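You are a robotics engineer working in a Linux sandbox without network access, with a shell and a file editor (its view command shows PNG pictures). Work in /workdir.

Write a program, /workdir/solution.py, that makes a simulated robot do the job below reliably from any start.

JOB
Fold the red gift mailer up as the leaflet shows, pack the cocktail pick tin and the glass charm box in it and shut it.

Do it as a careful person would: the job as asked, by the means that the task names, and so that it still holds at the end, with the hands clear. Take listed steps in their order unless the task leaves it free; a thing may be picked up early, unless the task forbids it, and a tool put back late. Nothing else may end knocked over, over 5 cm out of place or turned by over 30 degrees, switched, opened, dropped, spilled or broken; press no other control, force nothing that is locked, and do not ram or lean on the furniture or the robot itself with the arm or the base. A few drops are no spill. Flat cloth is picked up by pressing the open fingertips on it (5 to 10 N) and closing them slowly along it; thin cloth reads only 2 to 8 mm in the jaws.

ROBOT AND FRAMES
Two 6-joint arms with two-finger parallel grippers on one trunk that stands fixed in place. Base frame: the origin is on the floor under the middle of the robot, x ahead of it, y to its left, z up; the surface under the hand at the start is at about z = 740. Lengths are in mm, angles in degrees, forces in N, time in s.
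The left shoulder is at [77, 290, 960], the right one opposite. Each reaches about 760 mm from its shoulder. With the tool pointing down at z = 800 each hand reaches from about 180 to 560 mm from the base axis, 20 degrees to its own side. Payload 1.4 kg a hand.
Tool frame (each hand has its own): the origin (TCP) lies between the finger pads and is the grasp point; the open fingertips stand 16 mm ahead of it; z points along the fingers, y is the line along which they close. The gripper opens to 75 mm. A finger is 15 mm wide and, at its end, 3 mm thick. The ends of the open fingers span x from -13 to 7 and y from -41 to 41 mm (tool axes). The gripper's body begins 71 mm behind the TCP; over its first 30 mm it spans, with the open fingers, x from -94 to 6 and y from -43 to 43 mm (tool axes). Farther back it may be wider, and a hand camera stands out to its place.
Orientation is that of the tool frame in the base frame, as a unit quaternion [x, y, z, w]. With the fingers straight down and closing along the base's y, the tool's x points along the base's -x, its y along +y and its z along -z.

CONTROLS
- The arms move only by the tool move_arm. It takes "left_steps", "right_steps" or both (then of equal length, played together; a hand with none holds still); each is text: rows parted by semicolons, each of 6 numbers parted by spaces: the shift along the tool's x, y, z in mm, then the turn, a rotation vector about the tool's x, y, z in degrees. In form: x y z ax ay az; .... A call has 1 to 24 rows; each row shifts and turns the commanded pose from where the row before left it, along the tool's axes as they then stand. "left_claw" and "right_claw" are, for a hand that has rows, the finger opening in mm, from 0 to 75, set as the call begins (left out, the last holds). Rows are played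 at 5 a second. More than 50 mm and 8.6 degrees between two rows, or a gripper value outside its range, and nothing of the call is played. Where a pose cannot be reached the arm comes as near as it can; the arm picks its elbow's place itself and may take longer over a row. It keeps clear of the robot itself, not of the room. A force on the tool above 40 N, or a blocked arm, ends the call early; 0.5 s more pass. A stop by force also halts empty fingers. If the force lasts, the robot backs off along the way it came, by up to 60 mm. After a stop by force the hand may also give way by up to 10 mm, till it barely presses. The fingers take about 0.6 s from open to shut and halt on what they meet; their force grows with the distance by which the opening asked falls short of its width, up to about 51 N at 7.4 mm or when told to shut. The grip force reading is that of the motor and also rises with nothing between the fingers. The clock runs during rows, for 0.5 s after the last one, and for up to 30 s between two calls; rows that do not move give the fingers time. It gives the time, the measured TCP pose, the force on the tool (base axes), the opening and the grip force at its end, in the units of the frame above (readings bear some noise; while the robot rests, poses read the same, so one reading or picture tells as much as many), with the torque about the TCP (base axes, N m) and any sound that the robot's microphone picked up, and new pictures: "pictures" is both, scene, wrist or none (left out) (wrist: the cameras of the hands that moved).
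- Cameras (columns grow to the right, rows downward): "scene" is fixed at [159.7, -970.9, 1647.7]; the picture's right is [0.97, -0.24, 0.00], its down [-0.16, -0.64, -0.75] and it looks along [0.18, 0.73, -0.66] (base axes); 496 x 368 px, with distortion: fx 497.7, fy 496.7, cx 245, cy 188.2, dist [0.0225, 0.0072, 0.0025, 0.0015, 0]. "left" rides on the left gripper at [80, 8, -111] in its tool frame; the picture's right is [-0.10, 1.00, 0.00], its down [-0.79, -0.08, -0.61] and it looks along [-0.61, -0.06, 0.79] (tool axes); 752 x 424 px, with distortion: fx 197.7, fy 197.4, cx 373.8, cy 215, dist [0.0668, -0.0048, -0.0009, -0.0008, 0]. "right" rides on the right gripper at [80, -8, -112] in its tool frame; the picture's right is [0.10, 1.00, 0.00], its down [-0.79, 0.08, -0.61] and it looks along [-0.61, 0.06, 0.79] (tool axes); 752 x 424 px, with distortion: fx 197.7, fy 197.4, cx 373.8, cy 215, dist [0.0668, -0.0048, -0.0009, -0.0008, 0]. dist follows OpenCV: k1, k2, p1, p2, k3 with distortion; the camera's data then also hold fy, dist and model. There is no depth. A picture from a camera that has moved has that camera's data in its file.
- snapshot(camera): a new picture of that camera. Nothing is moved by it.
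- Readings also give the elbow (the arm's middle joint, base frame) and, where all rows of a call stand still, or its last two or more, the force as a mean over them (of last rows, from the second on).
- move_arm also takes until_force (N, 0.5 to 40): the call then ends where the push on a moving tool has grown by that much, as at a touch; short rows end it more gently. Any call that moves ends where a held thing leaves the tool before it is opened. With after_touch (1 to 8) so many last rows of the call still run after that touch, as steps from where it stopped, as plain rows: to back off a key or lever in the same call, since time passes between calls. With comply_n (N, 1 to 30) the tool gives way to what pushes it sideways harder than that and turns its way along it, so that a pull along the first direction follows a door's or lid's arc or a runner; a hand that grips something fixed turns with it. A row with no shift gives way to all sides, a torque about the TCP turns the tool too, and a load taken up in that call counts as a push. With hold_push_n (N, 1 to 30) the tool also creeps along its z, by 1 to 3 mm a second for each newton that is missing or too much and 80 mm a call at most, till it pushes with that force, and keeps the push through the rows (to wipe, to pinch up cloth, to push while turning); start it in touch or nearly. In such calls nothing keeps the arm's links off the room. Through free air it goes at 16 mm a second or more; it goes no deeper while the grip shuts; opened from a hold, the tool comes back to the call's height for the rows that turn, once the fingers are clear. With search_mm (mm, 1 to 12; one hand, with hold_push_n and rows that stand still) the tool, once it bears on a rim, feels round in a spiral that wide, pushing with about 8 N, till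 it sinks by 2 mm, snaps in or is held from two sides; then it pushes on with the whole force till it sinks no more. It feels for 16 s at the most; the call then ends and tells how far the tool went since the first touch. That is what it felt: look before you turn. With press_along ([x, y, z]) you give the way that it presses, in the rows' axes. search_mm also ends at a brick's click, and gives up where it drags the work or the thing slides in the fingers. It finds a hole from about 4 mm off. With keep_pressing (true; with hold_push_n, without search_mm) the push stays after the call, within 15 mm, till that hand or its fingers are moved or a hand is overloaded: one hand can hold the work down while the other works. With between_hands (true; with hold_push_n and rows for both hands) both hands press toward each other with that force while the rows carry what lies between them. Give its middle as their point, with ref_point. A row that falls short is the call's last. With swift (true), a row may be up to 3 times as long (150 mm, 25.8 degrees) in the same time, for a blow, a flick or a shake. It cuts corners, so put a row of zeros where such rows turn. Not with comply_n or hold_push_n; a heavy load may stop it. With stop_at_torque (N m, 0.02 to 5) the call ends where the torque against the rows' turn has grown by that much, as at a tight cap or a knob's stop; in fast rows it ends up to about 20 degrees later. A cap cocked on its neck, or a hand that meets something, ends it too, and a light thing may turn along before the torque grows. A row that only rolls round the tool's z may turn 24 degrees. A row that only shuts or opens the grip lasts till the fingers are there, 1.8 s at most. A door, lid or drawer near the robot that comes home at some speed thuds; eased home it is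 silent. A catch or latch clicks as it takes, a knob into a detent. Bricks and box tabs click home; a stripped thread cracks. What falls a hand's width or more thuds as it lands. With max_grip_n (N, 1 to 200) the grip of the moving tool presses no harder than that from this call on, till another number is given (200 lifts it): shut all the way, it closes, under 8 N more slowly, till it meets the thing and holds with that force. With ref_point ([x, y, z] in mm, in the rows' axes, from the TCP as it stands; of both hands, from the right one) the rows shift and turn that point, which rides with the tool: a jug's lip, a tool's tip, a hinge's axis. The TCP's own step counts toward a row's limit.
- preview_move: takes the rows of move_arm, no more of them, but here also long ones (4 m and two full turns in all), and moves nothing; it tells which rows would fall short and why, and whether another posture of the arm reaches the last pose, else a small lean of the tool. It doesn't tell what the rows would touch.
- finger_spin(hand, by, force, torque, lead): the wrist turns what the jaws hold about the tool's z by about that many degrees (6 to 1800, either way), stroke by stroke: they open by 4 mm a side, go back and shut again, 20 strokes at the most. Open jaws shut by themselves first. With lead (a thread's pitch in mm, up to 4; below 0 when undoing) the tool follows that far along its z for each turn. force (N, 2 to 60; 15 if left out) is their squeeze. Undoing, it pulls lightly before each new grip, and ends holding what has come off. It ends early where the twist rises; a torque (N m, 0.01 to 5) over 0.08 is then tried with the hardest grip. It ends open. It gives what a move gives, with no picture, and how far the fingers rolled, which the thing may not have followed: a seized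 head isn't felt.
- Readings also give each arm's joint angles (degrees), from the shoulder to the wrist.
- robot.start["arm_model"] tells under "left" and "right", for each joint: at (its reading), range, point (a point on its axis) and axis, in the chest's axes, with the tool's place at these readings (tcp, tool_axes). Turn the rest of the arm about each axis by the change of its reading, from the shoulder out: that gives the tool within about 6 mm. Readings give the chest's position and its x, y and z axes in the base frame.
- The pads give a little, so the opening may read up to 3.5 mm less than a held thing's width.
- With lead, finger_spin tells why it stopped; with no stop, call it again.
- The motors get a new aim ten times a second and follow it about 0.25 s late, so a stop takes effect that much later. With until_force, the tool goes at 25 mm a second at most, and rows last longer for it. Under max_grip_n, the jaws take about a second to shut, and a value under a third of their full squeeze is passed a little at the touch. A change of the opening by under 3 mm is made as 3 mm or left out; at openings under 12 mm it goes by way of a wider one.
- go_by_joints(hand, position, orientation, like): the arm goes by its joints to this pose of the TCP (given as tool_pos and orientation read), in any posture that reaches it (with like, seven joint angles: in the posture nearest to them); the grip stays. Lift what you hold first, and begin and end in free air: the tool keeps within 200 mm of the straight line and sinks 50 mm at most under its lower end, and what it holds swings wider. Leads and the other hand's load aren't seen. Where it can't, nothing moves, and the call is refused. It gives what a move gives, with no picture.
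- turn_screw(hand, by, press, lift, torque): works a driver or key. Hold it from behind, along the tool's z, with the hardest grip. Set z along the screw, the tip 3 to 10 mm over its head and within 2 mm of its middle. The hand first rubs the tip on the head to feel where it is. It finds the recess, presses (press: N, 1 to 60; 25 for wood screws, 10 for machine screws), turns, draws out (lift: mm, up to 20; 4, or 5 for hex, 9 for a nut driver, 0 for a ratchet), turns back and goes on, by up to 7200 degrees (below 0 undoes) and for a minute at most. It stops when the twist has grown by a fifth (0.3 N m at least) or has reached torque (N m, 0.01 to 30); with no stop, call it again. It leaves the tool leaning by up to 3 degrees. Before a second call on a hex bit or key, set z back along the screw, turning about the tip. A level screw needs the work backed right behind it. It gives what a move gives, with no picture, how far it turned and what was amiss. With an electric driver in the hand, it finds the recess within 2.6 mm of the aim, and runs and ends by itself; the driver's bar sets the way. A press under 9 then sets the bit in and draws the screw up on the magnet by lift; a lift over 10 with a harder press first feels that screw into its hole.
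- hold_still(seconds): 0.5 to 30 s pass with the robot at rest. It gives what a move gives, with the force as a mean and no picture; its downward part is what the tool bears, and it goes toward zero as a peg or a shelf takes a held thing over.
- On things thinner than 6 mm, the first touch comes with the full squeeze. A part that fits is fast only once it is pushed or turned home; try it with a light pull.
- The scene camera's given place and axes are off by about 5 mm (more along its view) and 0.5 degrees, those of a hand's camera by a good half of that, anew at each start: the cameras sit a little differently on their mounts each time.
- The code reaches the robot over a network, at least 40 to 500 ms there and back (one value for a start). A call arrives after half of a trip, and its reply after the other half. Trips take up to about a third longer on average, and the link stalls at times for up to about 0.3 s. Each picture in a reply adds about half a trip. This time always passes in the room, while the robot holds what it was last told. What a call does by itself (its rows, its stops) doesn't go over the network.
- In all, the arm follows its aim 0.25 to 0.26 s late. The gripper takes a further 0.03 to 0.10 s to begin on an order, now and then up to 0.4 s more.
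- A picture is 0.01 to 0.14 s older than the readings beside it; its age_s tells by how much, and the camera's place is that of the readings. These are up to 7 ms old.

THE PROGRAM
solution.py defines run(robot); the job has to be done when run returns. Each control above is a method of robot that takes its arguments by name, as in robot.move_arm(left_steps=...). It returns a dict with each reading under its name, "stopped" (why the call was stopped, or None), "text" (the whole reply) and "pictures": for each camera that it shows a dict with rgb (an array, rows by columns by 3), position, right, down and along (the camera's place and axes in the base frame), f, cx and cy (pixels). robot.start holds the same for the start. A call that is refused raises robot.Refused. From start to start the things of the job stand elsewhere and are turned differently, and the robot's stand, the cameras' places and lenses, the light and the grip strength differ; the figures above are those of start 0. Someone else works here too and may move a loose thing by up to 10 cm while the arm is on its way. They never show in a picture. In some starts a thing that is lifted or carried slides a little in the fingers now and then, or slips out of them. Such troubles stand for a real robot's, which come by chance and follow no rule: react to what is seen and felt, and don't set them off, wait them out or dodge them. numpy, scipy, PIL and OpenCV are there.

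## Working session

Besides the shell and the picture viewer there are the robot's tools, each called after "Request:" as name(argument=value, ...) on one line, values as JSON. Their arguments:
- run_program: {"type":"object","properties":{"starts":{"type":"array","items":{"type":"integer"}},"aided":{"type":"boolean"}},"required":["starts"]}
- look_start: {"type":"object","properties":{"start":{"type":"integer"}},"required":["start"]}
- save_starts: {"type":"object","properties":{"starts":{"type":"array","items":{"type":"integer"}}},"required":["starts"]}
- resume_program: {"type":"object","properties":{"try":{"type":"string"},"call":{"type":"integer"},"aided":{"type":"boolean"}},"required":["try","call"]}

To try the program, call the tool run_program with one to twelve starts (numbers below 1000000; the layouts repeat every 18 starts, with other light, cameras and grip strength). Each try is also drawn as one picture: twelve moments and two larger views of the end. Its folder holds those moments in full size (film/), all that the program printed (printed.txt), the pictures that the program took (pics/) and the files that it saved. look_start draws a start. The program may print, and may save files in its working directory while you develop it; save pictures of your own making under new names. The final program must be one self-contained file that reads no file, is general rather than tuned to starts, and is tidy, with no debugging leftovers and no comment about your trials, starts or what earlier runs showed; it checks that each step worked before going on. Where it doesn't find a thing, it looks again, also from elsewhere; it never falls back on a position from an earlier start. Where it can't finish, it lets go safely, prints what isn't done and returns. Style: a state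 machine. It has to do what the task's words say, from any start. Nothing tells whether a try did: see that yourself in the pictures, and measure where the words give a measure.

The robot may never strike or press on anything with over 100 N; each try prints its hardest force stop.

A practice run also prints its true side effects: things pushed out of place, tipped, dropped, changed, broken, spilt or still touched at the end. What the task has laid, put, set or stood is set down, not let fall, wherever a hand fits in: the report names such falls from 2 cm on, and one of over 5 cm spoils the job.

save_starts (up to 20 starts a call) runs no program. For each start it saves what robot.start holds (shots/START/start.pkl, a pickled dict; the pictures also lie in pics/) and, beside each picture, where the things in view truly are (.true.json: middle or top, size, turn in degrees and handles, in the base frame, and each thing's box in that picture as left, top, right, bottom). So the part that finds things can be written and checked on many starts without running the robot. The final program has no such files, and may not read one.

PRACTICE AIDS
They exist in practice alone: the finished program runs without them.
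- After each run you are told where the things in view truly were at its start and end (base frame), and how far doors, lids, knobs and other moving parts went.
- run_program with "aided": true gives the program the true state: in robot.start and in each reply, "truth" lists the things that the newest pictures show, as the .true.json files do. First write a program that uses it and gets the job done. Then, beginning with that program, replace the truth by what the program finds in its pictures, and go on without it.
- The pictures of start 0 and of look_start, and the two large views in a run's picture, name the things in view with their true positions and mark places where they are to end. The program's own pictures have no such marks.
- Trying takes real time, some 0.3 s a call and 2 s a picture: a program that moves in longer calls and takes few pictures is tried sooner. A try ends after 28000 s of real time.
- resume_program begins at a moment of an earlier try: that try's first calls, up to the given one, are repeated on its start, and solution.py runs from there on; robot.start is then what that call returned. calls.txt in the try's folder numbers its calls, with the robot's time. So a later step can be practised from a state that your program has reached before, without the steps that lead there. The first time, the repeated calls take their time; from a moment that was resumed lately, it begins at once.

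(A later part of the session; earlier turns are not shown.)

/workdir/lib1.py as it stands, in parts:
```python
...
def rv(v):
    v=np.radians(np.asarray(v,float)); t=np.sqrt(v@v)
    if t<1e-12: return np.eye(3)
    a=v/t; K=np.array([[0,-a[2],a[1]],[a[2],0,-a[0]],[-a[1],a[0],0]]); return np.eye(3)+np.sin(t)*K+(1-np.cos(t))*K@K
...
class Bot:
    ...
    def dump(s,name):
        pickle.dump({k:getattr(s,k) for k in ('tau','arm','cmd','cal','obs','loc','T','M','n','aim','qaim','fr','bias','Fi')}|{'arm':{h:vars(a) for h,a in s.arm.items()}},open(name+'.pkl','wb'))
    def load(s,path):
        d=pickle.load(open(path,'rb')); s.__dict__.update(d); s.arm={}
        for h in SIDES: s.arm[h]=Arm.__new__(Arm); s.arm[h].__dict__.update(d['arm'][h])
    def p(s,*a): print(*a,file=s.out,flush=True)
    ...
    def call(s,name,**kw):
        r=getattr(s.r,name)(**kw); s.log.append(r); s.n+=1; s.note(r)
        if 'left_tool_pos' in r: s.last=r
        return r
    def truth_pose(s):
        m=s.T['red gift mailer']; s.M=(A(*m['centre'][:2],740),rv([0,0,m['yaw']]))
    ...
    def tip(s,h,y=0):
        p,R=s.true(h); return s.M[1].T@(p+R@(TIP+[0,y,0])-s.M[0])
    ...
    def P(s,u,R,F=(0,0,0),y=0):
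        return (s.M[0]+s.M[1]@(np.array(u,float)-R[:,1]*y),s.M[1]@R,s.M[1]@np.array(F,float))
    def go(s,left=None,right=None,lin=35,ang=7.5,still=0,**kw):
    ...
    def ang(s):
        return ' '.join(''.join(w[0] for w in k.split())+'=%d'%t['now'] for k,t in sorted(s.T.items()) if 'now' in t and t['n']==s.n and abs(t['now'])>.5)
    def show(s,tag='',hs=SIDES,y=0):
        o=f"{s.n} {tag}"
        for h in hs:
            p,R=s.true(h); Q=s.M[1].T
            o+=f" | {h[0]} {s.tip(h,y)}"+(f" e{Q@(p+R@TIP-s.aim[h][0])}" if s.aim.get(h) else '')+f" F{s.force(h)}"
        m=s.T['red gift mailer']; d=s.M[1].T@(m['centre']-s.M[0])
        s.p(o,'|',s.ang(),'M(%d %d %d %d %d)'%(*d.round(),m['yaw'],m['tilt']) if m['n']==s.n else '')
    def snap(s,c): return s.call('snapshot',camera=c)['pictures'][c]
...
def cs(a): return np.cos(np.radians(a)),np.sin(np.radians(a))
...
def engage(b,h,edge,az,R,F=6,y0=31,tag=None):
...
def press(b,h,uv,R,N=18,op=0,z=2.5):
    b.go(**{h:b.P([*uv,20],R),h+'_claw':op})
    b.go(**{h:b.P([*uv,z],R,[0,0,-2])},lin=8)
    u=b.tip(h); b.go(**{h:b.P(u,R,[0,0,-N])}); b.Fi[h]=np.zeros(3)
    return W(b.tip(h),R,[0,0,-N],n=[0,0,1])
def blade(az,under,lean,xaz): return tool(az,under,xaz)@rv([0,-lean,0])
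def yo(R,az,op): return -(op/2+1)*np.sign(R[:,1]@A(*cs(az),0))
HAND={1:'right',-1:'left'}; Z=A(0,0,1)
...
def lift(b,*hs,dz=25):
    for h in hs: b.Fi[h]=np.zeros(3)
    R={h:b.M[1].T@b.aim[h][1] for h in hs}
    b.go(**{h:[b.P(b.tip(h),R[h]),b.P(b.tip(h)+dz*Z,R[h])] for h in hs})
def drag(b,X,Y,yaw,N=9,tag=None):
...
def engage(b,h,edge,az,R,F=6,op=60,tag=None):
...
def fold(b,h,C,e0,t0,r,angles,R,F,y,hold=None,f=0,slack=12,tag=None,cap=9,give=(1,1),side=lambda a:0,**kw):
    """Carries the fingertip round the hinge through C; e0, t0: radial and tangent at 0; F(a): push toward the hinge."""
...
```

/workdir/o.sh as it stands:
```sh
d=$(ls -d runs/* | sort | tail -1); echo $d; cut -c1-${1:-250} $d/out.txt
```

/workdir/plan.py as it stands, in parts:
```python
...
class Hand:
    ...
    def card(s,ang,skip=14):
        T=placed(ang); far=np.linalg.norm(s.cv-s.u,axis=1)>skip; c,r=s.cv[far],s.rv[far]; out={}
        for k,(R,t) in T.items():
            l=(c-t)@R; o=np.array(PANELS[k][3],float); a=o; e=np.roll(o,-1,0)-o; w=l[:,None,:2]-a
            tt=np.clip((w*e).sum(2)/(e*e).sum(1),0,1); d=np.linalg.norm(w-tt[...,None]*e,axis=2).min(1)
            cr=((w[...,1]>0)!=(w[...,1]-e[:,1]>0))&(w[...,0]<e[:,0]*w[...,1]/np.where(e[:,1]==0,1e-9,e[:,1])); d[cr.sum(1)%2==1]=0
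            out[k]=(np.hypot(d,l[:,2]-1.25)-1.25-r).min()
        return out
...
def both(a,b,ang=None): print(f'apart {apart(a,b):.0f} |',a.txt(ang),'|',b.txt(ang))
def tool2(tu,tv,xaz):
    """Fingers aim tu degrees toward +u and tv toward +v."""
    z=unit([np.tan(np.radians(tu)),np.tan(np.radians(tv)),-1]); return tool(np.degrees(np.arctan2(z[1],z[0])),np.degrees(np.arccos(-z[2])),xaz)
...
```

View /workdir/v/a.png

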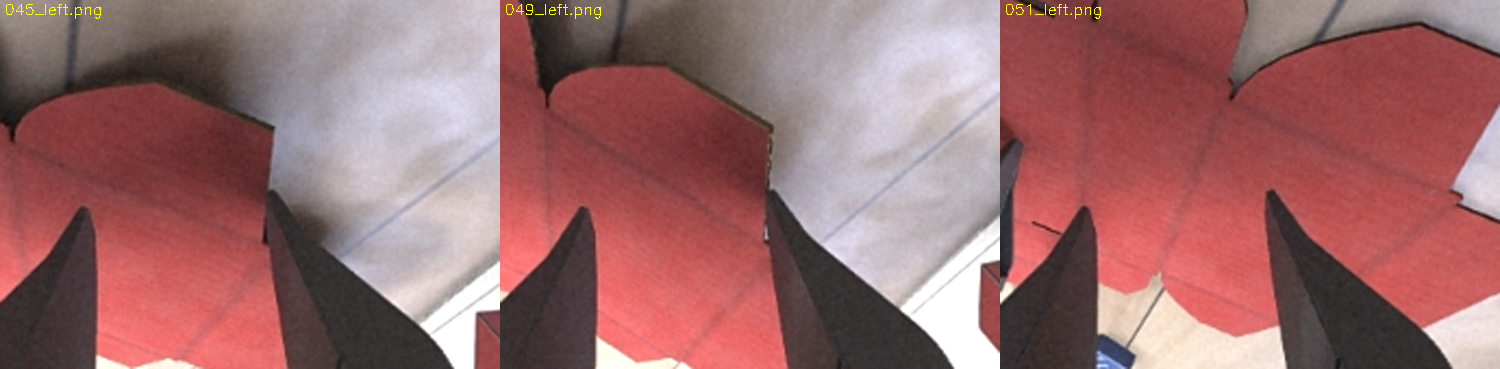

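```bash
cd /workdir; cat >> lib1.py <<'E'
def flick(b,h,C,e0,t0,r,angles,R,F,f,y,side=lambda a:0,lin=14,**kw):
    e0=np.array(e0,float); t0=np.array(t0,float); w=[]
    for a in angles:
        c,s=cs(a); e=e0*c+t0*s; t=t0*c-e0*s
        w.append(b.P(C+r*e,R(a) if callable(R) else R,f(a)*t-F(a)*e+side(a),y))
    b.go(**{h:w},lin=lin,**kw); p=b.tip(h,y)-C
    return np.degrees(np.arctan2(p@t0,p@e0)),np.hypot(p@t0,p@e0)-r
E
cat > e16.py <<'E'
@guard
def run(b):
    b.load('/workdir/runs/026_start10/s0.pkl'); b.snap('scene')
    sg=-1; h,g=HAND[sg],HAND[-sg]; az=270-19*sg; R=blade(az,10,20,90-109*sg); RH=blade(90,0,35,90+90*sg); d=A(*cs(az),0)
    b.go(**{g:b.P([sg*10,-5,30],RH),h:[b.P([sg*115,0,70],R),b.P([sg*100,222,40],R)],g+'_claw':50,h+'_claw':60})
    H=press(b,g,(sg*10,-5),RH,N=28,op=50,z=6); b.show('hold')
    y,E=engage(b,h,(sg*100,213),az,R,F=6,tag='bw'); r=156.5
    F=lambda a:np.interp(a,[35,60],[6,3]); C=E-A(0,r,0)
    b.p(flick(b,h,C,(0,1,0),Z,r,np.arange(5,56,5),R,F,lambda a:np.interp(a,[0,25],[1.5,3]),y,side=lambda a:F(a)*A(d[0],0,0)),b.ang(),b.mp())
    for i in range(4): b.call('hold_still',seconds=2); b.p(b.tip(h,y),b.ang(),b.mp())
    b.go(**{h:b.P(b.tip(h,y)+A(0,20,10),R,y=y)}); b.show('off')
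    b.go(**{h:b.P(b.tip(h,y)+A(sg*60,0,20),R,y=y)}); b.show('off')
E
cat lib1.py e16.py > solution.py
```

```text
(no output)
```

Request:
resume_program(try="runs/026_start10", call=19, aided=true)

```text
start 10: the program ran to its end; ended at 72 s after 18 calls; force stops 0; side effects: gift box is still touched; picture: runs/031_start10/film.png
truly, at the start (base frame, mm): red gift mailer middle [364.0, 6.0, 741.0], turned -83.0 degrees; cocktail pick tin middle [413.0, 258.0, 749.0], turned -40.0 degrees; red gift mailer inside top [368.0, 6.0, 743.0], turned -83.0 degrees; glass charm box middle [423.0, -311.0, 750.0], turned -116.0 degrees; red gift mailer left wall top middle [344.0, 165.0, 741.0], turned to 0.0 degrees (shut 90.0, open 0.0); red gift mailer left inner wall middle [340.0, 199.0, 741.0], turned to 0.0 degrees (shut 90.0, open 0.0); red gift mailer right front ear middle [293.0, -119.0, 741.0], turned to -0.0 degrees (shut 90.0, open 0.0); red gift mailer left outer wall middle [349.0, 130.0, 741.0], turned to -0.0 degrees (shut 90.0, open 0.0); red gift mailer right outer wall middle [380.0, -118.0, 741.0], turned to -0.0 degrees (shut 90.0, open 0.0); red gift mailer right wall top middle [384.0, -153.0, 741.0], turned to 0.0 degrees (shut 90.0, open 0.0); red gift mailer right inner wall middle [389.0, -187.0, 741.0], turned to 0.0 degrees (shut 90.0, open 0.0); red gift mailer left back ear middle [436.0, 131.0, 741.0], turned to 0.0 degrees (shut 90.0, open 0.0); red gift mailer left front ear middle [264.0, 109.0, 741.0], turned to -0.0 degrees (shut 90.0, open 0.0); red gift mailer front wall middle [277.0, -5.0, 741.0], turned to 0.0 degrees (shut 90.0, open 0.0); red gift mailer right back ear middle [465.0, -97.0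, 741.0], turned to 0.0 degrees (shut 90.0, open 0.0); red gift mailer left lid wing middle [525.0, 132.0, 741.0], turned to 0.0 degrees (shut 90.0, open 0.0)
truly, at the end (base frame, mm): red gift mailer middle [317.0, 1.0, 741.0], turned -87.0 degrees; cocktail pick tin middle [413.0, 258.0, 749.0], turned -40.0 degrees; red gift mailer inside top [321.0, 1.0, 743.0], turned -87.0 degrees; glass charm box middle [423.0, -311.0, 750.0], turned -116.0 degrees; red gift mailer front wall middle [229.0, -4.0, 742.0], turned to 0.0 degrees (shut 90.0, open 0.0); red gift mailer back wall middle [404.0, 5.0, 745.0], turned to 7.2 degrees (shut 90.0, open 0.0); red gift mailer right outer wall middle [323.0, -124.0, 742.0], turned to 0.0 degrees (shut 90.0, open 0.0); red gift mailer left outer wall middle [310.0, 125.0, 742.0], turned to 0.0 degrees (shut 90.0, open 0.0); red gift mailer right front ear middle [236.0, -119.0, 742.0], turned to 0.0 degrees (shut 90.0, open 0.0); red gift mailer left front ear middle [224.0, 111.0, 742.0], turned to 0.0 degrees (shut 90.0, open 0.0); red gift mailer right back ear middle [409.0, -110.0, 745.0], turned to 0.0 degrees (shut 90.0, open 0.0); red gift mailer left back ear middle [397.0, 120.0, 745.0], turned to 0.0 degrees (shut 90.0, open 0.0); red gift mailer right wall top middle [325.0, -159.0, 742.0], turned to 0.1 degrees (shut 90.0, open 0.0); red gift mailer left wall top middle [309.0, 160.0, 742.0], turned to 0.1 degrees (shut 90.0, open 0.0); red gift mailer left lid wing middle [485.0, 114.0, 758.0], turned to -0.7 degrees (shut 90.0, open 0.0); red gift mailer lid middle [490.0, 9.0, 758.0], turned to 2.0 degrees (shut 90.0, open 0.0)
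truly, parts that move: red gift mailer left wall top turns from 90 (shut) to 0 (open) degrees: 0 at the start, 0 to 0.1 on the way, 0.1 at the end; red gift mailer left inner wall turns from 90 (shut) to 0 (open) degrees: 0 at the start, 0 to 0 on the way, 0 at the end; red gift mailer right front ear turns from 90 (shut) to 0 (open) degrees: -0 at the start, -0 to -0 on the way, 0 at the end; red gift mailer left outer wall turns from 90 (shut) to 0 (open) degrees: -0 at the start, -0 to -0 on the way, 0 at the end; red gift mailer right outer wall turns from 90 (shut) to 0 (open) degrees: -0 at the start, -0 to -0 on the way, 0 at the end; red gift mailer right wall top turns from 90 (shut) to 0 (open) degrees: 0 at the start, 0 to 0.1 on the way, 0.1 at the end; red gift mailer right inner wall turns from 90 (shut) to 0 (open) degrees: 0 at the start, 0 to 0 on the way, -0 at the end; red gift mailer left back ear turns from 90 (shut) to 0 (open) degrees: 0 at the start, 0 to 0 on the way, 0 at the end
```

```bash
cd /workdir; sh o.sh
```

```text
runs/031_start10
24 hold | l [-101.7  223.7   41.1] e[-1.7  1.7  1.1] F[ 0.  -0.4 -0.1] | r [ -8.5 -12.7   8.4] e[-1.7 -1.7 -1.2] F[  1.6  -1.  -25.3] |  M(-1 1 1 -87 0)
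30 bw (-10.7 2.0) (-3.9 2.9) (-3.7 2.8) M(-1 1 1 y0 t0)
(np.float64(63.44299397314994), np.float64(-29.618166899703454)) bw=7 llw=0 l=2 M(-1 1 1 y0 t0)
[-101.6  114.7  118.3] bw=7 llw=0 l=2 M(-1 1 1 y0 t0)
[-101.6  114.6  118.3] bw=7 llw=0 l=2 M(-1 1 1 y0 t0)
[-101.7  114.5  118.4] bw=7 llw=0 l=2 M(-1 1 1 y0 t0)
[-101.7  114.4  118.4] bw=7 llw=0 l=2 M(-1 1 1 y0 t0)
36 off | l [-90.  103.1 131.4] e[ 1.8 -2.4 -2.3] F[-0.1  0.6  0.3] | r [ -8.  -13.    7.9] e[-1.3 -2.  -1.7] F[  1.9  -1.1 -24.7] | bw=7 llw=0 l=2 M(-1 1 1 -87 0)
37 off | l [-152.   102.8  149.4] e[-2.  -0.3 -1.8] F[ 0.  -0.3  1.7] | r [ -8.4 -13.    8.3] e[-1.7 -2.  -1.3] F[  1.8  -1.  -25. ] | bw=7 llw=0 l=2 M(-1 1 1 -87 0)
```

```bash
cd /workdir; tail -2 runs/031_start10/calls.txt | cut -c1-150; cat > e16.py <<'E'
@guard
def run(b):
    b.load('/workdir/runs/031_start10/s1.pkl'); b.snap('scene')
    sg=-1; h,g=HAND[sg],HAND[-sg]; az=270-19*sg; R=blade(az,10,20,90-109*sg); d=A(*cs(az),0); y=yo(R,az,60)
    b.go(**{h:[b.P([sg*125,215,120],R,y=y),b.P([sg*108,232,40],R,y=y),b.P([sg*106,228,9],R,y=y)]}); b.show('behind',y=y)
    f=fold(b,h,A(sg*104,56.5,-10),(0,1,0),Z,156,(8,14,20,26,32,40,48,56,64,72,80),R,1.5,y,f=1.5,tag='bw',give=(.5,0))
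    b.snap(h)
    f=fold(b,h,A(sg*104,56.5,-10),(0,1,0),Z,156,(72,64,56,48,40,30),R,0,y,f=f,tag='bw',give=(.5,0))
E
cat lib1.py e16.py > solution.py
```

```text
36 70.7 s move_arm
37 71.7 s move_arm
```

Request:
resume_program(try="runs/031_start10", call=37, aided=true)

```text
start 10: the program ran to its end; ended at 92 s after 20 calls; force stops 0; side effects: gift box is still touched; picture: runs/032_start10/film.png
truly, at the start (base frame, mm): red gift mailer middle [364.0, 6.0, 741.0], turned -83.0 degrees; cocktail pick tin middle [413.0, 258.0, 749.0], turned -40.0 degrees; red gift mailer inside top [368.0, 6.0, 743.0], turned -83.0 degrees; glass charm box middle [423.0, -311.0, 750.0], turned -116.0 degrees; red gift mailer left wall top middle [344.0, 165.0, 741.0], turned to 0.0 degrees (shut 90.0, open 0.0); red gift mailer left inner wall middle [340.0, 199.0, 741.0], turned to 0.0 degrees (shut 90.0, open 0.0); red gift mailer right front ear middle [293.0, -119.0, 741.0], turned to -0.0 degrees (shut 90.0, open 0.0); red gift mailer left outer wall middle [349.0, 130.0, 741.0], turned to -0.0 degrees (shut 90.0, open 0.0); red gift mailer right outer wall middle [380.0, -118.0, 741.0], turned to -0.0 degrees (shut 90.0, open 0.0); red gift mailer right wall top middle [384.0, -153.0, 741.0], turned to 0.0 degrees (shut 90.0, open 0.0); red gift mailer right inner wall middle [389.0, -187.0, 741.0], turned to 0.0 degrees (shut 90.0, open 0.0); red gift mailer left back ear middle [436.0, 131.0, 741.0], turned to 0.0 degrees (shut 90.0, open 0.0); red gift mailer left front ear middle [264.0, 109.0, 741.0], turned to -0.0 degrees (shut 90.0, open 0.0); red gift mailer front wall middle [277.0, -5.0, 741.0], turned to 0.0 degrees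 (shut 90.0, open 0.0); red gift mailer right back ear middle [465.0, -97.0, 741.0], turned to 0.0 degrees (shut 90.0, open 0.0); red gift mailer left lid wing middle [525.0, 132.0, 741.0], turned to 0.0 degrees (shut 90.0, open 0.0)
truly, at the end (base frame, mm): red gift mailer middle [316.0, 0.0, 741.0], turned -87.0 degrees; cocktail pick tin middle [413.0, 258.0, 749.0], turned -40.0 degrees; red gift mailer inside top [320.0, 1.0, 743.0], turned -87.0 degrees; glass charm box middle [423.0, -311.0, 750.0], turned -116.0 degrees; red gift mailer left lid wing middle [465.0, 113.0, 808.0], turned to 4.7 degrees (shut 90.0, open 0.0); red gift mailer front wall middle [229.0, -4.0, 742.0], turned to 0.0 degrees (shut 90.0, open 0.0); red gift mailer back wall middle [400.0, 5.0, 758.0], turned to 31.1 degrees (shut 90.0, open 0.0); red gift mailer lid middle [471.0, 8.0, 806.0], turned to 4.5 degrees (shut 90.0, open 0.0); red gift mailer left back ear middle [393.0, 119.0, 757.0], turned to 0.0 degrees (shut 90.0, open 0.0); red gift mailer right outer wall middle [323.0, -124.0, 742.0], turned to 0.0 degrees (shut 90.0, open 0.0); red gift mailer tuck flap middle [539.0, 12.0, 854.0], turned to -0.9 degrees (shut 90.0, open 0.0); red gift mailer left outer wall middle [310.0, 125.0, 742.0], turned to 0.0 degrees (shut 90.0, open 0.0); red gift mailer right front ear middle [236.0, -119.0, 742.0], turned to 0.0 degrees (shut 90.0, open 0.0); red gift mailer right back ear middle [404.0, -110.0, 757.0], turned to 0.0 degrees (shut 90.0, open 0.0); red gift mailer left front ear middle [224.0, 111.0, 742.0], turned to 0.0 degrees (shut 90.0, open 0.0); red gift mailer right wall top middle [325.0, -159.0, 742.0], turned to 0.1 degrees (shut 90.0, open 0.0)
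truly, parts that move: red gift mailer left wall top turns from 90 (shut) to 0 (open) degrees: 0 at the start, 0 to 0.1 on the way, 0.1 at the end; red gift mailer left inner wall turns from 90 (shut) to 0 (open) degrees: 0 at the start, 0 to 0 on the way, 0 at the end; red gift mailer right front ear turns from 90 (shut) to 0 (open) degrees: -0 at the start, -0 to -0 on the way, 0 at the end; red gift mailer left outer wall turns from 90 (shut) to 0 (open) degrees: -0 at the start, -0 to -0 on the way, 0 at the end; red gift mailer right outer wall turns from 90 (shut) to 0 (open) degrees: -0 at the start, -0 to -0 on the way, 0 at the end; red gift mailer right wall top turns from 90 (shut) to 0 (open) degrees: 0 at the start, 0 to 0.1 on the way, 0.1 at the end; red gift mailer right inner wall turns from 90 (shut) to 0 (open) degrees: 0 at the start, 0 to 0 on the way, -0 at the end; red gift mailer left back ear turns from 90 (shut) to 0 (open) degrees: 0 at the start, 0 to 0 on the way, 0 at the end
```

```bash
cd /workdir; sh o.sh
```

```text
runs/032_start10
39 behind | l [-104.4  226.9    8.2] e[ 1.5 -1.2 -0.9] F[ 0.2 -0.5 -1.3] | r [ -8.1 -43.9   8.6] e[-1.7 -1.9 -0.9] F[  1.6  -1.  -25.3] | bw=6 llw=0 l=2 M(-1 1 1 -87 0)
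40 bw 8: 8 r-0.8 x-1.8 f1.8 bw=7 llw=0 l=2 M(0 0 1 y0 t0)
41 bw 14: 13 r-2.0 x-2.8 f2.4 bw=11 llw=1 l=4 M(0 0 1 y0 t0)
42 bw 20: 20 r-2.4 x-2.7 f2.1 bw=17 llw=4 l=7 M(0 0 1 y0 t0)
43 bw 26: 25 r-2.9 x-3.2 f2.6 bw=20 llw=5 l=8 M(0 0 1 y0 t0)
44 bw 32: 31 r-3.8 x-3.5 f2.9 bw=25 llw=7 l=10 M(0 0 1 y0 t0)
45 bw 40: 40 r-4.9 x-3.6 f2.7 bw=31 llw=9 l=13 M(0 0 1 y0 t0)
46 bw 48: 48 r-6.1 x-4.2 f2.7 bw=38 llw=10 l=14 M(0 0 1 y0 t0)
47 bw 56: 56 r-7.4 x-4.1 f2.6 bw=46 llw=12 l=14 M(0 0 1 y0 t0)
48 bw 64: 64 r-8.8 x-3.7 f2.4 bw=55 llw=14 l=13 tf=-1 M(0 0 1 y0 t0)
49 bw 72: 72 r-8.8 x-4.4 f2.4 bw=63 llw=15 l=11 tf=0 M(0 0 1 y0 t0)
50 bw 80: 82 r-12.5 x-4.4 f1.8 bw=75 llw=13 l=12 tf=0 M(0 0 1 y0 t0)
52 bw 72: 74 r-6.4 x-4.6 f1.0 bw=68 llw=10 l=10 tf=0 M(0 0 1 y0 t0)
53 bw 64: 65 r-6.2 x-3.6 f0.7 bw=60 llw=9 l=9 tf=0 M(0 0 1 y0 t0)
54 bw 56: 56 r-5.5 x-3.3 f0.7 bw=52 llw=7 l=8 tf=0 M(0 0 1 y0 t0)
55 bw 48: 48 r-3.6 x-3.5 f0.8 bw=45 llw=6 l=6 tf=0 M(0 0 1 y0 t0)
56 bw 40: 40 r-3.0 x-2.8 f0.7 bw=38 llw=5 l=5 tf=0 M(0 0 1 y0 t0)
57 bw 30: 30 r-3.0 x-1.8 f0.6 bw=31 llw=4 l=4 tf=0 M(0 0 1 y0 t0)
```

```bash
cd /workdir; tail -1 runs/032_start10/calls.txt | cut -c1-150; cat >> lib1.py <<'E'
def now(b,k): return b.T[k]['now']
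E
cat > e18.py <<'E'
@guard
def run(b):
    b.load('/workdir/runs/032_start10/s1.pkl'); b.snap('scene')
    sg=-1; h,g=HAND[sg],HAND[-sg]; az=270-19*sg; R=blade(az,10,20,90-109*sg); y=yo(R,az,60)
    b.go(**{h:[b.P([sg*125,210,110],R,y=y),b.P([sg*190,150,110],R,y=y),b.P([sg*190,20,80],blade(0,0,15,180))]}); lift(b,g)
    b.go(**{g:b.P([125,-10,40],blade(0,0,15,0))}); b.show('clear'); b.truth_pose()
    drag(b,355,0,-90); b.dump('s0'); b.p('calls',b.n)
    sg=1; h,g=HAND[sg],HAND[-sg]; R=blade(260,5,30,-10); y=yo(R,270,50); RH=blade(0,0,35,180)
    b.go(left=b.P([-198,10,30],RH),right=[b.P([190,60,90],R,y=y),b.P([170,205,80],R,y=y),b.P([102,205,72],R,y=y)],left_claw=50,right_claw=50,pictures='scene')
    H=press(b,g,(-198,10),RH,N=25,op=50,z=6); b.show('hold')
    f=fold(b,h,A(100,56.5,-20),(0,1,0),Z,156,(40,50,60,70,80,90),R,1,y,(g,H),f=.5,tag='bw',give=(.5,0))
    f=fold(b,h,A(100,56.5,0),(0,1,0),Z,136,(100,110,120,130,140,150,158,165),R,0,y,(g,H),f=f,tag='bw',give=(.5,0))
    b.snap('scene')
    f=fold(b,h,A(100,56.5,0),(0,1,0),Z,136,(150,130,110,90,75),R,0,y,(g,H),f=1,tag='bw',give=(.5,0))
    b.go(right=b.P(b.tip(h,y)+A(70,0,20),R,y=y)); b.show('rest')
    for i in range(3): b.call('hold_still',seconds=10); b.p(b.ang())
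E
cat lib1.py e18.py > solution.py
```

```text
57 91.5 s move_arm
```

Request:
resume_program(try="runs/032_start10", call=57, aided=true)

```text
start 10: the program ran to its end; ended at 170 s after 39 calls; force stops 0; side effects: gift box left inner is still touched; picture: runs/033_start10/film.png
truly, at the start (base frame, mm): red gift mailer middle [364.0, 6.0, 741.0], turned -83.0 degrees; cocktail pick tin middle [413.0, 258.0, 749.0], turned -40.0 degrees; red gift mailer inside top [368.0, 6.0, 743.0], turned -83.0 degrees; glass charm box middle [423.0, -311.0, 750.0], turned -116.0 degrees; red gift mailer left wall top middle [344.0, 165.0, 741.0], turned to 0.0 degrees (shut 90.0, open 0.0); red gift mailer left inner wall middle [340.0, 199.0, 741.0], turned to 0.0 degrees (shut 90.0, open 0.0); red gift mailer right front ear middle [293.0, -119.0, 741.0], turned to -0.0 degrees (shut 90.0, open 0.0); red gift mailer left outer wall middle [349.0, 130.0, 741.0], turned to -0.0 degrees (shut 90.0, open 0.0); red gift mailer right outer wall middle [380.0, -118.0, 741.0], turned to -0.0 degrees (shut 90.0, open 0.0); red gift mailer right wall top middle [384.0, -153.0, 741.0], turned to 0.0 degrees (shut 90.0, open 0.0); red gift mailer right inner wall middle [389.0, -187.0, 741.0], turned to 0.0 degrees (shut 90.0, open 0.0); red gift mailer left back ear middle [436.0, 131.0, 741.0], turned to 0.0 degrees (shut 90.0, open 0.0); red gift mailer left front ear middle [264.0, 109.0, 741.0], turned to -0.0 degrees (shut 90.0, open 0.0); red gift mailer front wall middle [277.0, -5.0, 741.0], turned to 0.0 degrees (shut 90.0, open 0.0); red gift mailer right back ear middle [465.0, -97.0, 741.0], turned to 0.0 degrees (shut 90.0, open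 0.0); red gift mailer left lid wing middle [525.0, 132.0, 741.0], turned to 0.0 degrees (shut 90.0, open 0.0)
truly, at the end (base frame, mm): red gift mailer middle [351.0, 0.0, 742.0], turned -90.0 degrees; cocktail pick tin middle [413.0, 258.0, 749.0], turned -40.0 degrees; red gift mailer inside top [355.0, 0.0, 743.0], turned -90.0 degrees; glass charm box middle [423.0, -311.0, 750.0], turned -116.0 degrees; red gift mailer left inner wall middle [350.0, 194.0, 741.0], turned to 0.2 degrees (shut 90.0, open 0.0); red gift mailer left wall top middle [350.0, 160.0, 741.0], turned to 0.1 degrees (shut 90.0, open 0.0); red gift mailer left outer wall middle [350.0, 125.0, 742.0], turned to -0.4 degrees (shut 90.0, open 0.0); red gift mailer right lid wing middle [417.0, -104.0, 858.0], turned to 13.2 degrees (shut 90.0, open 0.0); red gift mailer left back ear middle [414.0, 115.0, 771.0], turned to -1.3 degrees (shut 90.0, open 0.0); red gift mailer left front ear middle [264.0, 115.0, 742.0], turned to 1.4 degrees (shut 90.0, open 0.0); red gift mailer right back ear middle [415.0, -115.0, 771.0], turned to -1.3 degrees (shut 90.0, open 0.0); red gift mailer left lid wing middle [419.0, 105.0, 858.0], turned to 4.6 degrees (shut 90.0, open 0.0); red gift mailer tuck flap middle [420.0, 0.0, 941.0], turned to 1.1 degrees (shut 90.0, open 0.0); red gift mailer right wall top middle [352.0, -160.0, 742.0], turned to 0.1 degrees (shut 90.0, open 0.0); red gift mailer right inner wall middle [352.0, -194.0, 743.0], turned to -0.0 degrees (shut 90.0, open 0.0); red gift mailer lid middle [421.0, 0.0, 858.0], turned to 13.3 degrees (shut 90.0, open 0.0)
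truly, parts that move: red gift mailer left wall top turns from 90 (shut) to 0 (open) degrees: 0 at the start, -0.2 to 0.2 on the way, 0.1 at the end; red gift mailer left inner wall turns from 90 (shut) to 0 (open) degrees: 0 at the start, 0 to 0.2 on the way, 0.2 at the end; red gift mailer right front ear turns from 90 (shut) to 0 (open) degrees: -0 at the start, -0 to -0 on the way, 0 at the end; red gift mailer left outer wall turns from 90 (shut) to 0 (open) degrees: -0 at the start, -0.4 to 1.4 on the way, -0.4 at the end; red gift mailer right outer wall turns from 90 (shut) to 0 (open) degrees: -0 at the start, -0 to 0.1 on the way, -0 at the end; red gift mailer right wall top turns from 90 (shut) to 0 (open) degrees: 0 at the start, 0 to 0.2 on the way, 0.1 at the end; red gift mailer right inner wall turns from 90 (shut) to 0 (open) degrees: 0 at the start, 0 to 0 on the way, -0 at the end; red gift mailer left back ear turns from 90 (shut) to 0 (open) degrees: 0 at the start, -7.3 to 0 on the way, -1.3 at the end
```

```bash
cd /workdir; sh o.sh
```

```text
runs/033_start10
61 clear | l [-189.3   20.5   80.4] e[0.7 0.5 0.4] F[ 0.1  0.5 -1.7] | r [124.9 -12.4  39.5] e[-0.1 -2.4 -0.5] F[0.8 0.1 1.3] | bw=30 M(-1 0 1 -87 0)
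dragged [351.   0. 740.] -90.0
calls 68
72 hold | l [-201.2    4.2    4.4] e[-1.5 -0.2 -1.1] F[ -0.2   0.  -23.6] | r [ 94.2 182.   73.7] e[-3.3  2.5 -0.5] F[-0.1  0.2 -1.1] | bw=28 llw=4 l=3 tf=0 M(0 0 2 -90 0)
73 bw 40: 39 r-0.1 x+1.1 f1.2 bw=36 llw=4 l=4 tf=0 M(0 0 2 y0 t0)
74 bw 50: 49 r-5.4 x+1.2 f1.5 bw=46 l=6 tf=0 M(0 0 2 y0 t0)
75 bw 60: 61 r-8.8 x+3.4 f1.0 bw=56 l=7 rlw=3 tf=-1 M(0 0 2 y0 t0)
76 bw 70: 69 r-6.2 x+1.0 f1.3 bw=63 lfe=0 low=0 l=7 rlw=5 tf=-3 M(0 0 3 y0 t1)
77 bw 80: 78 r-3.6 x-0.6 f1.9 bw=71 lfe=1 low=1 l=7 rlw=7 tf=-5 M(0 0 4 y0 t1)
78 bw 90: 92 r-7.8 x+2.2 f1.3 lfe=1 llw=4 l=9 rlw=7 tf=0 M(0 0 2 y0 t0)
79 bw 100: 100 r-2.3 x+0.4 f1.2 lfe=1 llw=4 low=1 l=9 rlw=7 tf=0 M(0 0 4 y0 t1)
80 bw 110: 108 r-3.0 x+0.7 f1.6 lfe=1 llw=4 low=1 l=9 rlw=8 tf=0 M(0 0 3 y0 t1)
81 bw 120: 116 r-2.3 x-0.7 f2.6 lfe=1 llw=4 low=1 l=6 rlw=15 tf=-4 M(0 0 4 y0 t1)
82 bw 130: 130 r-1.3 x+5.8 f2.7 lfe=1 llw=4 l=3 rlw=28 tf=-7 M(0 0 2 y0 t0)
83 bw 140: 143 r+3.2 x+7.6 f0.4 lfe=1 llw=4 l=9 rlw=28 M(0 0 2 y0 t0)
84 bw 150: 150 r+1.5 x+6.9 f0.4 lbe=-1 lfe=1 llw=4 l=15 rlw=33 M(0 0 2 y0 t0)
85 bw 158: 158 r-0.4 x+5.4 f1.1 lbe=-4 llw=4 l=24 rlw=37 M(0 0 2 y0 t0)
86 bw 165: 164 r-4.0 x+4.4 f2.7 lbe=-7 llw=4 l=33 rlw=40 M(0 0 2 y0 t0)
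88 bw 150: 152 r+0.5 x+7.0 f-1.0 lbe=-4 lfe=1 llw=4 l=20 rlw=30 M(0 0 2 y0 t0)
89 bw 130: 128 r-1.6 x+0.9 f0.1 lbe=-1 lfe=1 llw=4 low=0 l=18 rbe=-1 rlw=18 M(0 0 3 y0 t1)
90 bw 110: 110 r-2.0 x+2.7 f-0.0 lbe=-1 lfe=1 llw=4 l=17 rbe=-1 rlw=18 M(0 0 2 y0 t1)
91 bw 90: 92 r-0.8 x+3.2 f-0.5 bw=96 lbe=-1 lfe=1 llw=4 l=16 rbe=-1 rlw=18 M(0 0 2 y0 t0)
92 bw 75: 78 r+3.8 x+3.1 f-1.5 bw=80 lbe=-1 lfe=1 llw=4 l=23 rbe=-1 rlw=12 tf=5 M(0 0 1 y0 t0)
93 rest | l [-201.2    4.2    4.7] e[-0.  -0.   0.3] F[  0.8   0.3 -24.8] | r [168.1  58.1 158.2] e[-0.5 -1.7 -0.9] F[ 0.4 -0.2  1.7] | lbe=-1 lfe=1 llw=4 l=13 rbe=-1 rlw=13 tf=1 M(0 0 2 -90 0)
lbe=-1 lfe=1 llw=4 l=13 rbe=-1 rlw=13 tf=1
lbe=-1 lfe=1 llw=4 l=13 rbe=-1 rlw=13 tf=1
lbe=-1 lfe=1 llw=4 l=13 rbe=-1 rlw=13 tf=1
```

```bash
cd /workdir; cat > t8.py <<'E'
exec(open('plan.py').read())
X=355; H=Hand('left',A(-198,10,4),blade(0,0,35,180),50,0,F=(0,0,-25),X=X)
for tu,tv in ((-35,0),(-35,-8),(-45,-5)):
  R=tool2(tu,tv,270)
  for t,r,u in ((30,156,100),(60,156,100),(90,138,97),(125,138,97),(125,75,55),(155,75,55)):
    c,s=cs(t); p=A(u,56.5+r*c+7,r*s-(18 if t<90 else 0))
    print(tu,tv,t,end=' '); both(Hand('right',p,R,0,0,X=X),H,{'bw':t})
E
python3 t8.py
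```

```text
-35 0 30 apart 319 | r J3:-50 plate 287 tab 74 rlw:-1 l:19 tf:28 | l J6:36 plate 113 tab 10 liw:0 lwt:30 low:37
-35 0 60 apart 302 | r J4:29 plate 250 tab 132 rlw:2 l:21 tf:29 | l J6:36 plate 113 tab 10 liw:0 lwt:30 low:37
-35 0 90 apart 284 | r J4:40 plate 190 tab 153 rlw:0 l:18 tf:26 | l J6:36 plate 113 tab 10 liw:0 llw:27 lwt:30
-35 0 125 apart 276 | r J5:55 plate 114 tab 128 rlw:6 l:21 tf:33 | l J6:36 plate 113 tab 10 liw:0 llw:29 lwt:30
-35 0 125 apart 230 | r J5:56 plate 118 tab 77 l:6 rlw:10 bw:16 | l J6:36 plate 113 tab 10 liw:0 llw:29 lwt:30
-35 0 155 apart 232 | r J5:56 plate 88 tab 47 l:8 bw:10 rlw:12 | l J6:36 plate 113 tab 10 liw:0 lwt:30 low:37
-35 -8 30 apart 310 | r J4:-50 plate 275 tab 56 rlw:-2 l:21 tf:35 | l J6:36 plate 113 tab 10 liw:0 lwt:30 low:37
-35 -8 60 apart 302 | r J4:11 plate 269 tab 129 rlw:4 l:21 tf:28 | l J6:36 plate 113 tab 10 liw:0 lwt:30 low:37
-35 -8 90 apart 284 | r J4:29 plate 210 tab 150 rlw:3 l:19 tf:27 | l J6:36 plate 113 tab 10 liw:0 llw:27 lwt:30
-35 -8 125 apart 276 | r J4:46 plate 132 tab 125 rlw:8 l:22 tf:35 | l J6:36 plate 113 tab 10 liw:0 llw:29 lwt:30
-35 -8 125 apart 230 | r J5:53 plate 136 tab 74 l:8 rlw:12 bw:16 | l J6:36 plate 113 tab 10 liw:0 llw:29 lwt:30
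-35 -8 155 apart 232 | r J5:53 plate 105 tab 44 bw:9 l:9 rlw:13 | l J6:36 plate 113 tab 10 liw:0 lwt:30 low:37
-45 -5 30 apart 316 | r J4:-50 plate 285 tab 68 rlw:-3 l:20 tf:32 | l J6:36 plate 113 tab 10 liw:0 lwt:30 low:37
-45 -5 60 apart 302 | r J4:25 plate 254 tab 126 rlw:4 l:24 tf:32 | l J6:36 plate 113 tab 10 liw:0 lwt:30 low:37
-45 -5 90 apart 285 | r J4:39 plate 191 tab 147 rlw:2 l:22 tf:31 | l J6:36 plate 113 tab 10 liw:0 llw:27 lwt:30
-45 -5 125 apart 277 | r J5:43 plate 111 tab 122 rlw:6 l:24 tf:37 | l J6:36 plate 113 tab 10 liw:0 llw:29 lwt:30
-45 -5 125 apart 230 | r J5:44 plate 124 tab 71 l:6 rlw:8 bw:15 | l J6:36 plate 113 tab 10 liw:0 llw:29 lwt:30
-45 -5 155 apart 233 | r J5:44 plate 97 tab 41 l:7 bw:8 rlw:9 | l J6:36 plate 113 tab 10 liw:0 lwt:30 low:37
```

```bash
cd /workdir; cat > t8.py <<'E'
exec(open('plan.py').read())
X=355
for tu,tv,xaz in ((-35,0,0),(-35,0,-20),(-35,0,-45),(-45,0,-20),(-45,0,-45),(-35,-10,-20),(-45,-10,-20),(-45,-10,-45)):
  R=tool2(tu,tv,xaz); o=f'{tu} {tv} {xaz}'
  for t,r,u in ((25,175,100),(30,156,100),(60,156,100),(90,138,97),(125,138,97)):
    c,s=cs(t); p=A(u,56.5+r*c+7,r*s-(18 if t<90 else 0)); H=Hand('right',p,R,0,0,X=X); k=H.card({'bw':t})
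    o+=f' | J{H.j}:{H.jm:.0f} w{k["rlw"]:.0f} l{k["l"]:.0f} f{k["tf"]:.0f}'
  print(o)
E
python3 t8.py
```

```text
-35 0 0 | J4:23 w15 l12 f15 | J4:32 w1 l10 f15 | J4:36 w-1 l10 f9 | J4:44 w-3 l6 f6 | J3:53 w5 l12 f21
-35 0 -20 | J4:-50 w5 l14 f19 | J4:27 w-1 l9 f15 | J4:33 w-2 l8 f11 | J4:42 w-3 l8 f7 | J5:56 w5 l15 f28
-35 0 -45 | J4:-50 w0 l16 f21 | J4:18 w-1 l11 f16 | J4:30 w-1 l14 f11 | J4:40 w-2 l14 f21 | J4:55 w6 l19 f34
-45 0 -20 | J4:22 w17 l16 f19 | J4:34 w1 l14 f20 | J4:39 w-1 l14 f20 | J5:45 w-3 l12 f17 | J5:46 w4 l17 f30
-45 0 -45 | J4:-50 w4 l17 f22 | J4:27 w-0 l15 f21 | J4:36 w-1 l18 f23 | J5:45 w-3 l16 f25 | J5:45 w5 l20 f37
-35 -10 -20 | J4:-50 w-2 l22 f32 | J4:-50 w-3 l17 f26 | J4:13 w1 l9 f8 | J4:27 w-1 l11 f15 | J4:44 w8 l16 f31
-45 -10 -20 | J4:-50 w-3 l20 f32 | J4:-50 w-3 l17 f26 | J4:21 w1 l14 f19 | J4:34 w-1 l13 f20 | J5:43 w6 l18 f33
-45 -10 -45 | J4:-50 w-3 l21 f36 | J4:-50 w-3 l19 f30 | J4:17 w1 l19 f24 | J4:32 w-1 l17 f27 | J5:43 w7 l21 f38
```

```bash
cd /workdir; cat > e18.py <<'E'
@guard
def run(b):
    b.load('/workdir/runs/033_start10/s0.pkl'); b.snap('scene')
    sg=1; h,g=HAND[sg],HAND[-sg]; R=tool2(-45,0,-20); y=0; RH=blade(0,0,35,180)
    b.go(left=b.P([-198,10,30],RH),right=[b.P([190,60,90],R),b.P([170,212,75],R),b.P([96,212,68],R)],left_claw=50,right_claw=0,pictures='scene')
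    H=press(b,g,(-198,10),RH,N=25,op=50,z=6); b.show('hold')
    f=fold(b,h,A(94,62,-18),(0,1,0),Z,156,(38,50,62,75,90),R,lambda a:np.interp(a,[50,80],[2,0]),y,(g,H),f=.5,tag='bw',give=(.5,0))
    f=fold(b,h,A(94,60,0),(0,1,0),Z,136,(102,114,125),R,0,y,(g,H),f=f,tag='bw',give=(.5,0))
    for u,r in ((80,120),(65,100),(55,80)):
        f=fold(b,h,A(u,60,2),(0,1,0),Z,r,(125,),R,1,y,(g,H),f=f*1.15,tag='slide',give=(0,0))
    f=fold(b,h,A(55,58,4),(0,1,0),Z,78,(132,140,146,150),R,0,y,(g,H),f=f,tag='bw',give=(.5,0),cap=12)
    b.snap('scene')
    f=fold(b,h,A(55,60,4),(0,1,0),Z,78,(135,120,105),R,0,y,(g,H),f=1,tag='bw',give=(.5,0))
    b.go(right=[b.P(A(75,85,85),R),b.P(A(170,85,130),R)],pictures='wrist'); b.show('rest')
E
cat lib1.py e18.py > solution.py
```

```text
(no output)
```

Request:
resume_program(try="runs/033_start10", call=68, aided=true)

```text
start 10: the program ran to its end; ended at 137 s after 25 calls; force stops 0; side effects: gift box left inner is still touched; picture: runs/034_start10/film.png
truly, at the start (base frame, mm): red gift mailer middle [364.0, 6.0, 741.0], turned -83.0 degrees; cocktail pick tin middle [413.0, 258.0, 749.0], turned -40.0 degrees; red gift mailer inside top [368.0, 6.0, 743.0], turned -83.0 degrees; glass charm box middle [423.0, -311.0, 750.0], turned -116.0 degrees; red gift mailer left wall top middle [344.0, 165.0, 741.0], turned to 0.0 degrees (shut 90.0, open 0.0); red gift mailer left inner wall middle [340.0, 199.0, 741.0], turned to 0.0 degrees (shut 90.0, open 0.0); red gift mailer right front ear middle [293.0, -119.0, 741.0], turned to -0.0 degrees (shut 90.0, open 0.0); red gift mailer left outer wall middle [349.0, 130.0, 741.0], turned to -0.0 degrees (shut 90.0, open 0.0); red gift mailer right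 outer wall middle [380.0, -118.0, 741.0], turned to -0.0 degrees (shut 90.0, open 0.0); red gift mailer right wall top middle [384.0, -153.0, 741.0], turned to 0.0 degrees (shut 90.0, open 0.0); red gift mailer right inner wall middle [389.0, -187.0, 741.0], turned to 0.0 degrees (shut 90.0, open 0.0); red gift mailer left back ear middle [436.0, 131.0, 741.0], turned to 0.0 degrees (shut 90.0, open 0.0); red gift mailer left front ear middle [264.0, 109.0, 741.0], turned to -0.0 degrees (shut 90.0, open 0.0); red gift mailer front wall middle [277.0, -5.0, 741.0], turned to 0.0 degrees (shut 90.0, open 0.0); red gift mailer right back ear middle [465.0, -97.0, 741.0], turned to 0.0 degrees (shut 90.0, open 0.0); red gift mailer left lid wing middle [525.0, 132.0, 741.0], turned to 0.0 degrees (shut 90.0, open 0.0)
truly, at the end (base frame, mm): red gift mailer middle [351.0, 0.0, 742.0], turned -90.0 degrees; cocktail pick tin middle [413.0, 258.0, 749.0], turned -40.0 degrees; red gift mailer inside top [355.0, 0.0, 743.0], turned -90.0 degrees; glass charm box middle [423.0, -311.0, 750.0], turned -116.0 degrees; red gift mailer left inner wall middle [350.0, 194.0, 741.0], turned to 0.2 degrees (shut 90.0, open 0.0); red gift mailer left wall top middle [350.0, 160.0, 741.0], turned to -0.2 degrees (shut 90.0, open 0.0); red gift mailer right lid wing middle [430.0, -105.0, 858.0], turned to 1.5 degrees (shut 90.0, open 0.0); red gift mailer left outer wall middle [350.0, 125.0, 742.0], turned to 0.0 degrees (shut 90.0, open 0.0); red gift mailer left back ear middle [414.0, 115.0, 771.0], turned to -1.2 degrees (shut 90.0, open 0.0); red gift mailer right back ear middle [416.0, -114.0, 771.0], turned to -1.2 degrees (shut 90.0, open 0.0); red gift mailer left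 front ear middle [264.0, 115.0, 742.0], turned to 0.2 degrees (shut 90.0, open 0.0); red gift mailer left lid wing middle [428.0, 106.0, 858.0], turned to 4.6 degrees (shut 90.0, open 0.0); red gift mailer right inner wall middle [352.0, -194.0, 742.0], turned to -0.0 degrees (shut 90.0, open 0.0); red gift mailer right wall top middle [352.0, -160.0, 742.0], turned to 0.2 degrees (shut 90.0, open 0.0); red gift mailer right outer wall middle [352.0, -125.0, 742.0], turned to -0.0 degrees (shut 90.0, open 0.0); red gift mailer lid middle [430.0, 1.0, 857.0], turned to 5.1 degrees (shut 90.0, open 0.0)
truly, parts that move: red gift mailer left wall top turns from 90 (shut) to 0 (open) degrees: 0 at the start, -0.2 to 0.2 on the way, -0.2 at the end; red gift mailer left inner wall turns from 90 (shut) to 0 (open) degrees: 0 at the start, 0 to 0.2 on the way, 0.2 at the end; red gift mailer right front ear turns from 90 (shut) to 0 (open) degrees: -0 at the start, -0 to -0 on the way, 0 at the end; red gift mailer left outer wall turns from 90 (shut) to 0 (open) degrees: -0 at the start, -0 to 0.2 on the way, 0 at the end; red gift mailer right outer wall turns from 90 (shut) to 0 (open) degrees: -0 at the start, -0 to -0 on the way, -0 at the end; red gift mailer right wall top turns from 90 (shut) to 0 (open) degrees: 0 at the start, 0 to 0.2 on the way, 0.2 at the end; red gift mailer right inner wall turns from 90 (shut) to 0 (open) degrees: 0 at the start, 0 to 0 on the way, -0 at the end; red gift mailer left back ear turns from 90 (shut) to 0 (open) degrees: 0 at the start, -8 to 0 on the way, -1.2 at the end
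```

```bash
cd /workdir; sh o.sh
```

```text
runs/034_start10
73 hold | l [-201.5    4.9    4.1] e[-1.4 -0.5 -1.3] F[  0.    0.  -24.3] | r [ 92.9 211.4  68.8] e[-3.1 -0.6  0.8] F[-0.6  0.7 -1.5] | bw=28 llw=4 l=3 tf=0 M(0 0 2 -90 0)
74 bw 38: 38 r-0.5 x+0.7 f0.7 bw=35 llw=4 l=4 rlw=2 tf=0 M(0 0 2 y0 t0)
75 bw 50: 49 r-1.3 x+1.0 f1.2 bw=45 llw=4 l=6 rlw=3 tf=0 M(0 0 2 y0 t0)
76 bw 62: 62 r-2.5 x+1.9 f1.0 bw=57 llw=4 l=8 rlw=4 tf=0 M(0 0 2 y0 t0)
77 bw 75: 75 r-3.6 x+1.5 f1.0 bw=69 llw=4 l=9 rlw=6 tf=0 M(0 0 2 y0 t0)
78 bw 90: 90 r-3.8 x+1.2 f0.9 bw=83 llw=4 l=10 rlw=7 tf=0 M(0 0 2 y0 t0)
79 bw 102: 102 r-1.3 x+1.1 f1.0 bw=96 llw=4 l=10 rlw=4 tf=0 M(0 0 2 y0 t0)
80 bw 114: 114 r-1.7 x-0.4 f0.9 llw=4 l=10 rlw=4 tf=0 M(0 0 2 y0 t0)
81 bw 125: 125 r-0.5 x-1.7 f0.9 llw=4 l=10 rlw=4 tf=0 M(0 0 2 y0 t0)
82 slide 125: 126 r-1.7 x-0.9 f0.7 bw=123 llw=4 l=9 rlw=1 tf=0 M(0 0 2 y0 t0)
83 slide 125: 126 r-1.8 x-0.4 f0.7 bw=124 llw=4 l=8 rlw=1 tf=0 M(0 0 2 y0 t0)
84 slide 125: 123 r-2.3 x+0.0 f1.1 bw=123 llw=4 l=6 rlw=1 M(0 0 2 y0 t0)
85 bw 132: 132 r-3.2 x+0.1 f1.1 bw=133 llw=4 l=6 rlw=1 M(0 0 2 y0 t0)
86 bw 140: 133 r-7.6 x-1.6 f2.8 bw=135 lbe=-1 llw=4 l=6 rbe=-1 rlw=1 M(0 0 2 y0 t0)
87 bw 146: 136 r-8.4 x-3.0 f6.1 bw=137 lbe=-3 llw=4 l=6 rbe=-3 rlw=1 M(0 0 1 y0 t0)
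88 bw 150: 139 r-9.0 x-3.9 f10.1 bw=141 lbe=-7 llw=4 l=6 rbe=-7 rlw=1 M(0 0 1 y0 t0)
90 bw 135: 133 r-2.2 x-0.3 f1.4 bw=135 lbe=-3 llw=4 l=6 rbe=-3 rlw=1 M(0 0 2 y0 t0)
91 bw 120: 123 r-0.4 x+0.4 f0.9 bw=124 lbe=-1 llw=4 l=6 rbe=-1 rlw=1 M(0 0 2 y0 t0)
92 bw 105: 108 r-1.6 x+1.3 f0.6 bw=108 lbe=-1 l=5 rbe=-1 rlw=1 tf=0 M(0 0 2 y0 t0)
93 rest | l [-201.4    5.4    4.8] e[0.1 0.5 0.7] F[  1.5   1.1 -26.1] | r [172.6  88.5 129.6] e[ 2.6  3.5 -0.4] F[0.2 0.3 1.3] | lbe=-1 llw=4 l=5 rbe=-1 rlw=1 M(0 0 2 -90 0)
```

```bash
cd /workdir; cat >> lib1.py <<'E'
def bwang(b):
    m=b.T['red gift mailer']; Q=rv([0,0,m['yaw']]); t=b.T['lid']; p=Q.T@(np.array(t['centre'])-m['centre']); c,s=cs(t['now'])
    return np.degrees(np.arctan2(p[2],p[1]-56.5)-np.arctan2(54.75*s,63+54.75*c))
E
cat > e19.py <<'E'
@guard
def run(b):
    b.load('/workdir/runs/034_start10/s1.pkl'); b.snap('scene')
    sg=1; h,g=HAND[sg],HAND[-sg]; R=tool2(-45,0,-20); y=0; b.p('bw',bwang(b))
    for fm,T in ((5,15),(5,30),(10,30),(18,5),(18,30)):
        b.go(right=[b.P(A(140,100,125),R),b.P(A(94,95,125),R),b.P(A(94,45,135),R),b.P(A(80,0,105),R),b.P(A(55,14,64),R,[0,-1,-1])],lin=15)
        b.go(right=b.P(A(55,4,57),R,A(0,-.64,-.77)*fm),lin=5); b.p('press',fm,b.tip(h),'bw %.1f'%bwang(b),b.ang(),b.mp())
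        b.call('hold_still',seconds=T); b.p('held',T,b.tip(h),'bw %.1f'%bwang(b),b.ang(),b.mp())
        b.go(right=[b.P(A(55,14,66),R),b.P(A(70,45,85),R),b.P(A(75,85,85),R),b.P(A(170,85,130),R)],lin=20); b.p('rest %.1f'%bwang(b),b.ang())
        b.call('hold_still',seconds=10); b.p('rest %.1f'%bwang(b),b.ang())
E
cat lib1.py e19.py > solution.py
```

```text
(no output)
```

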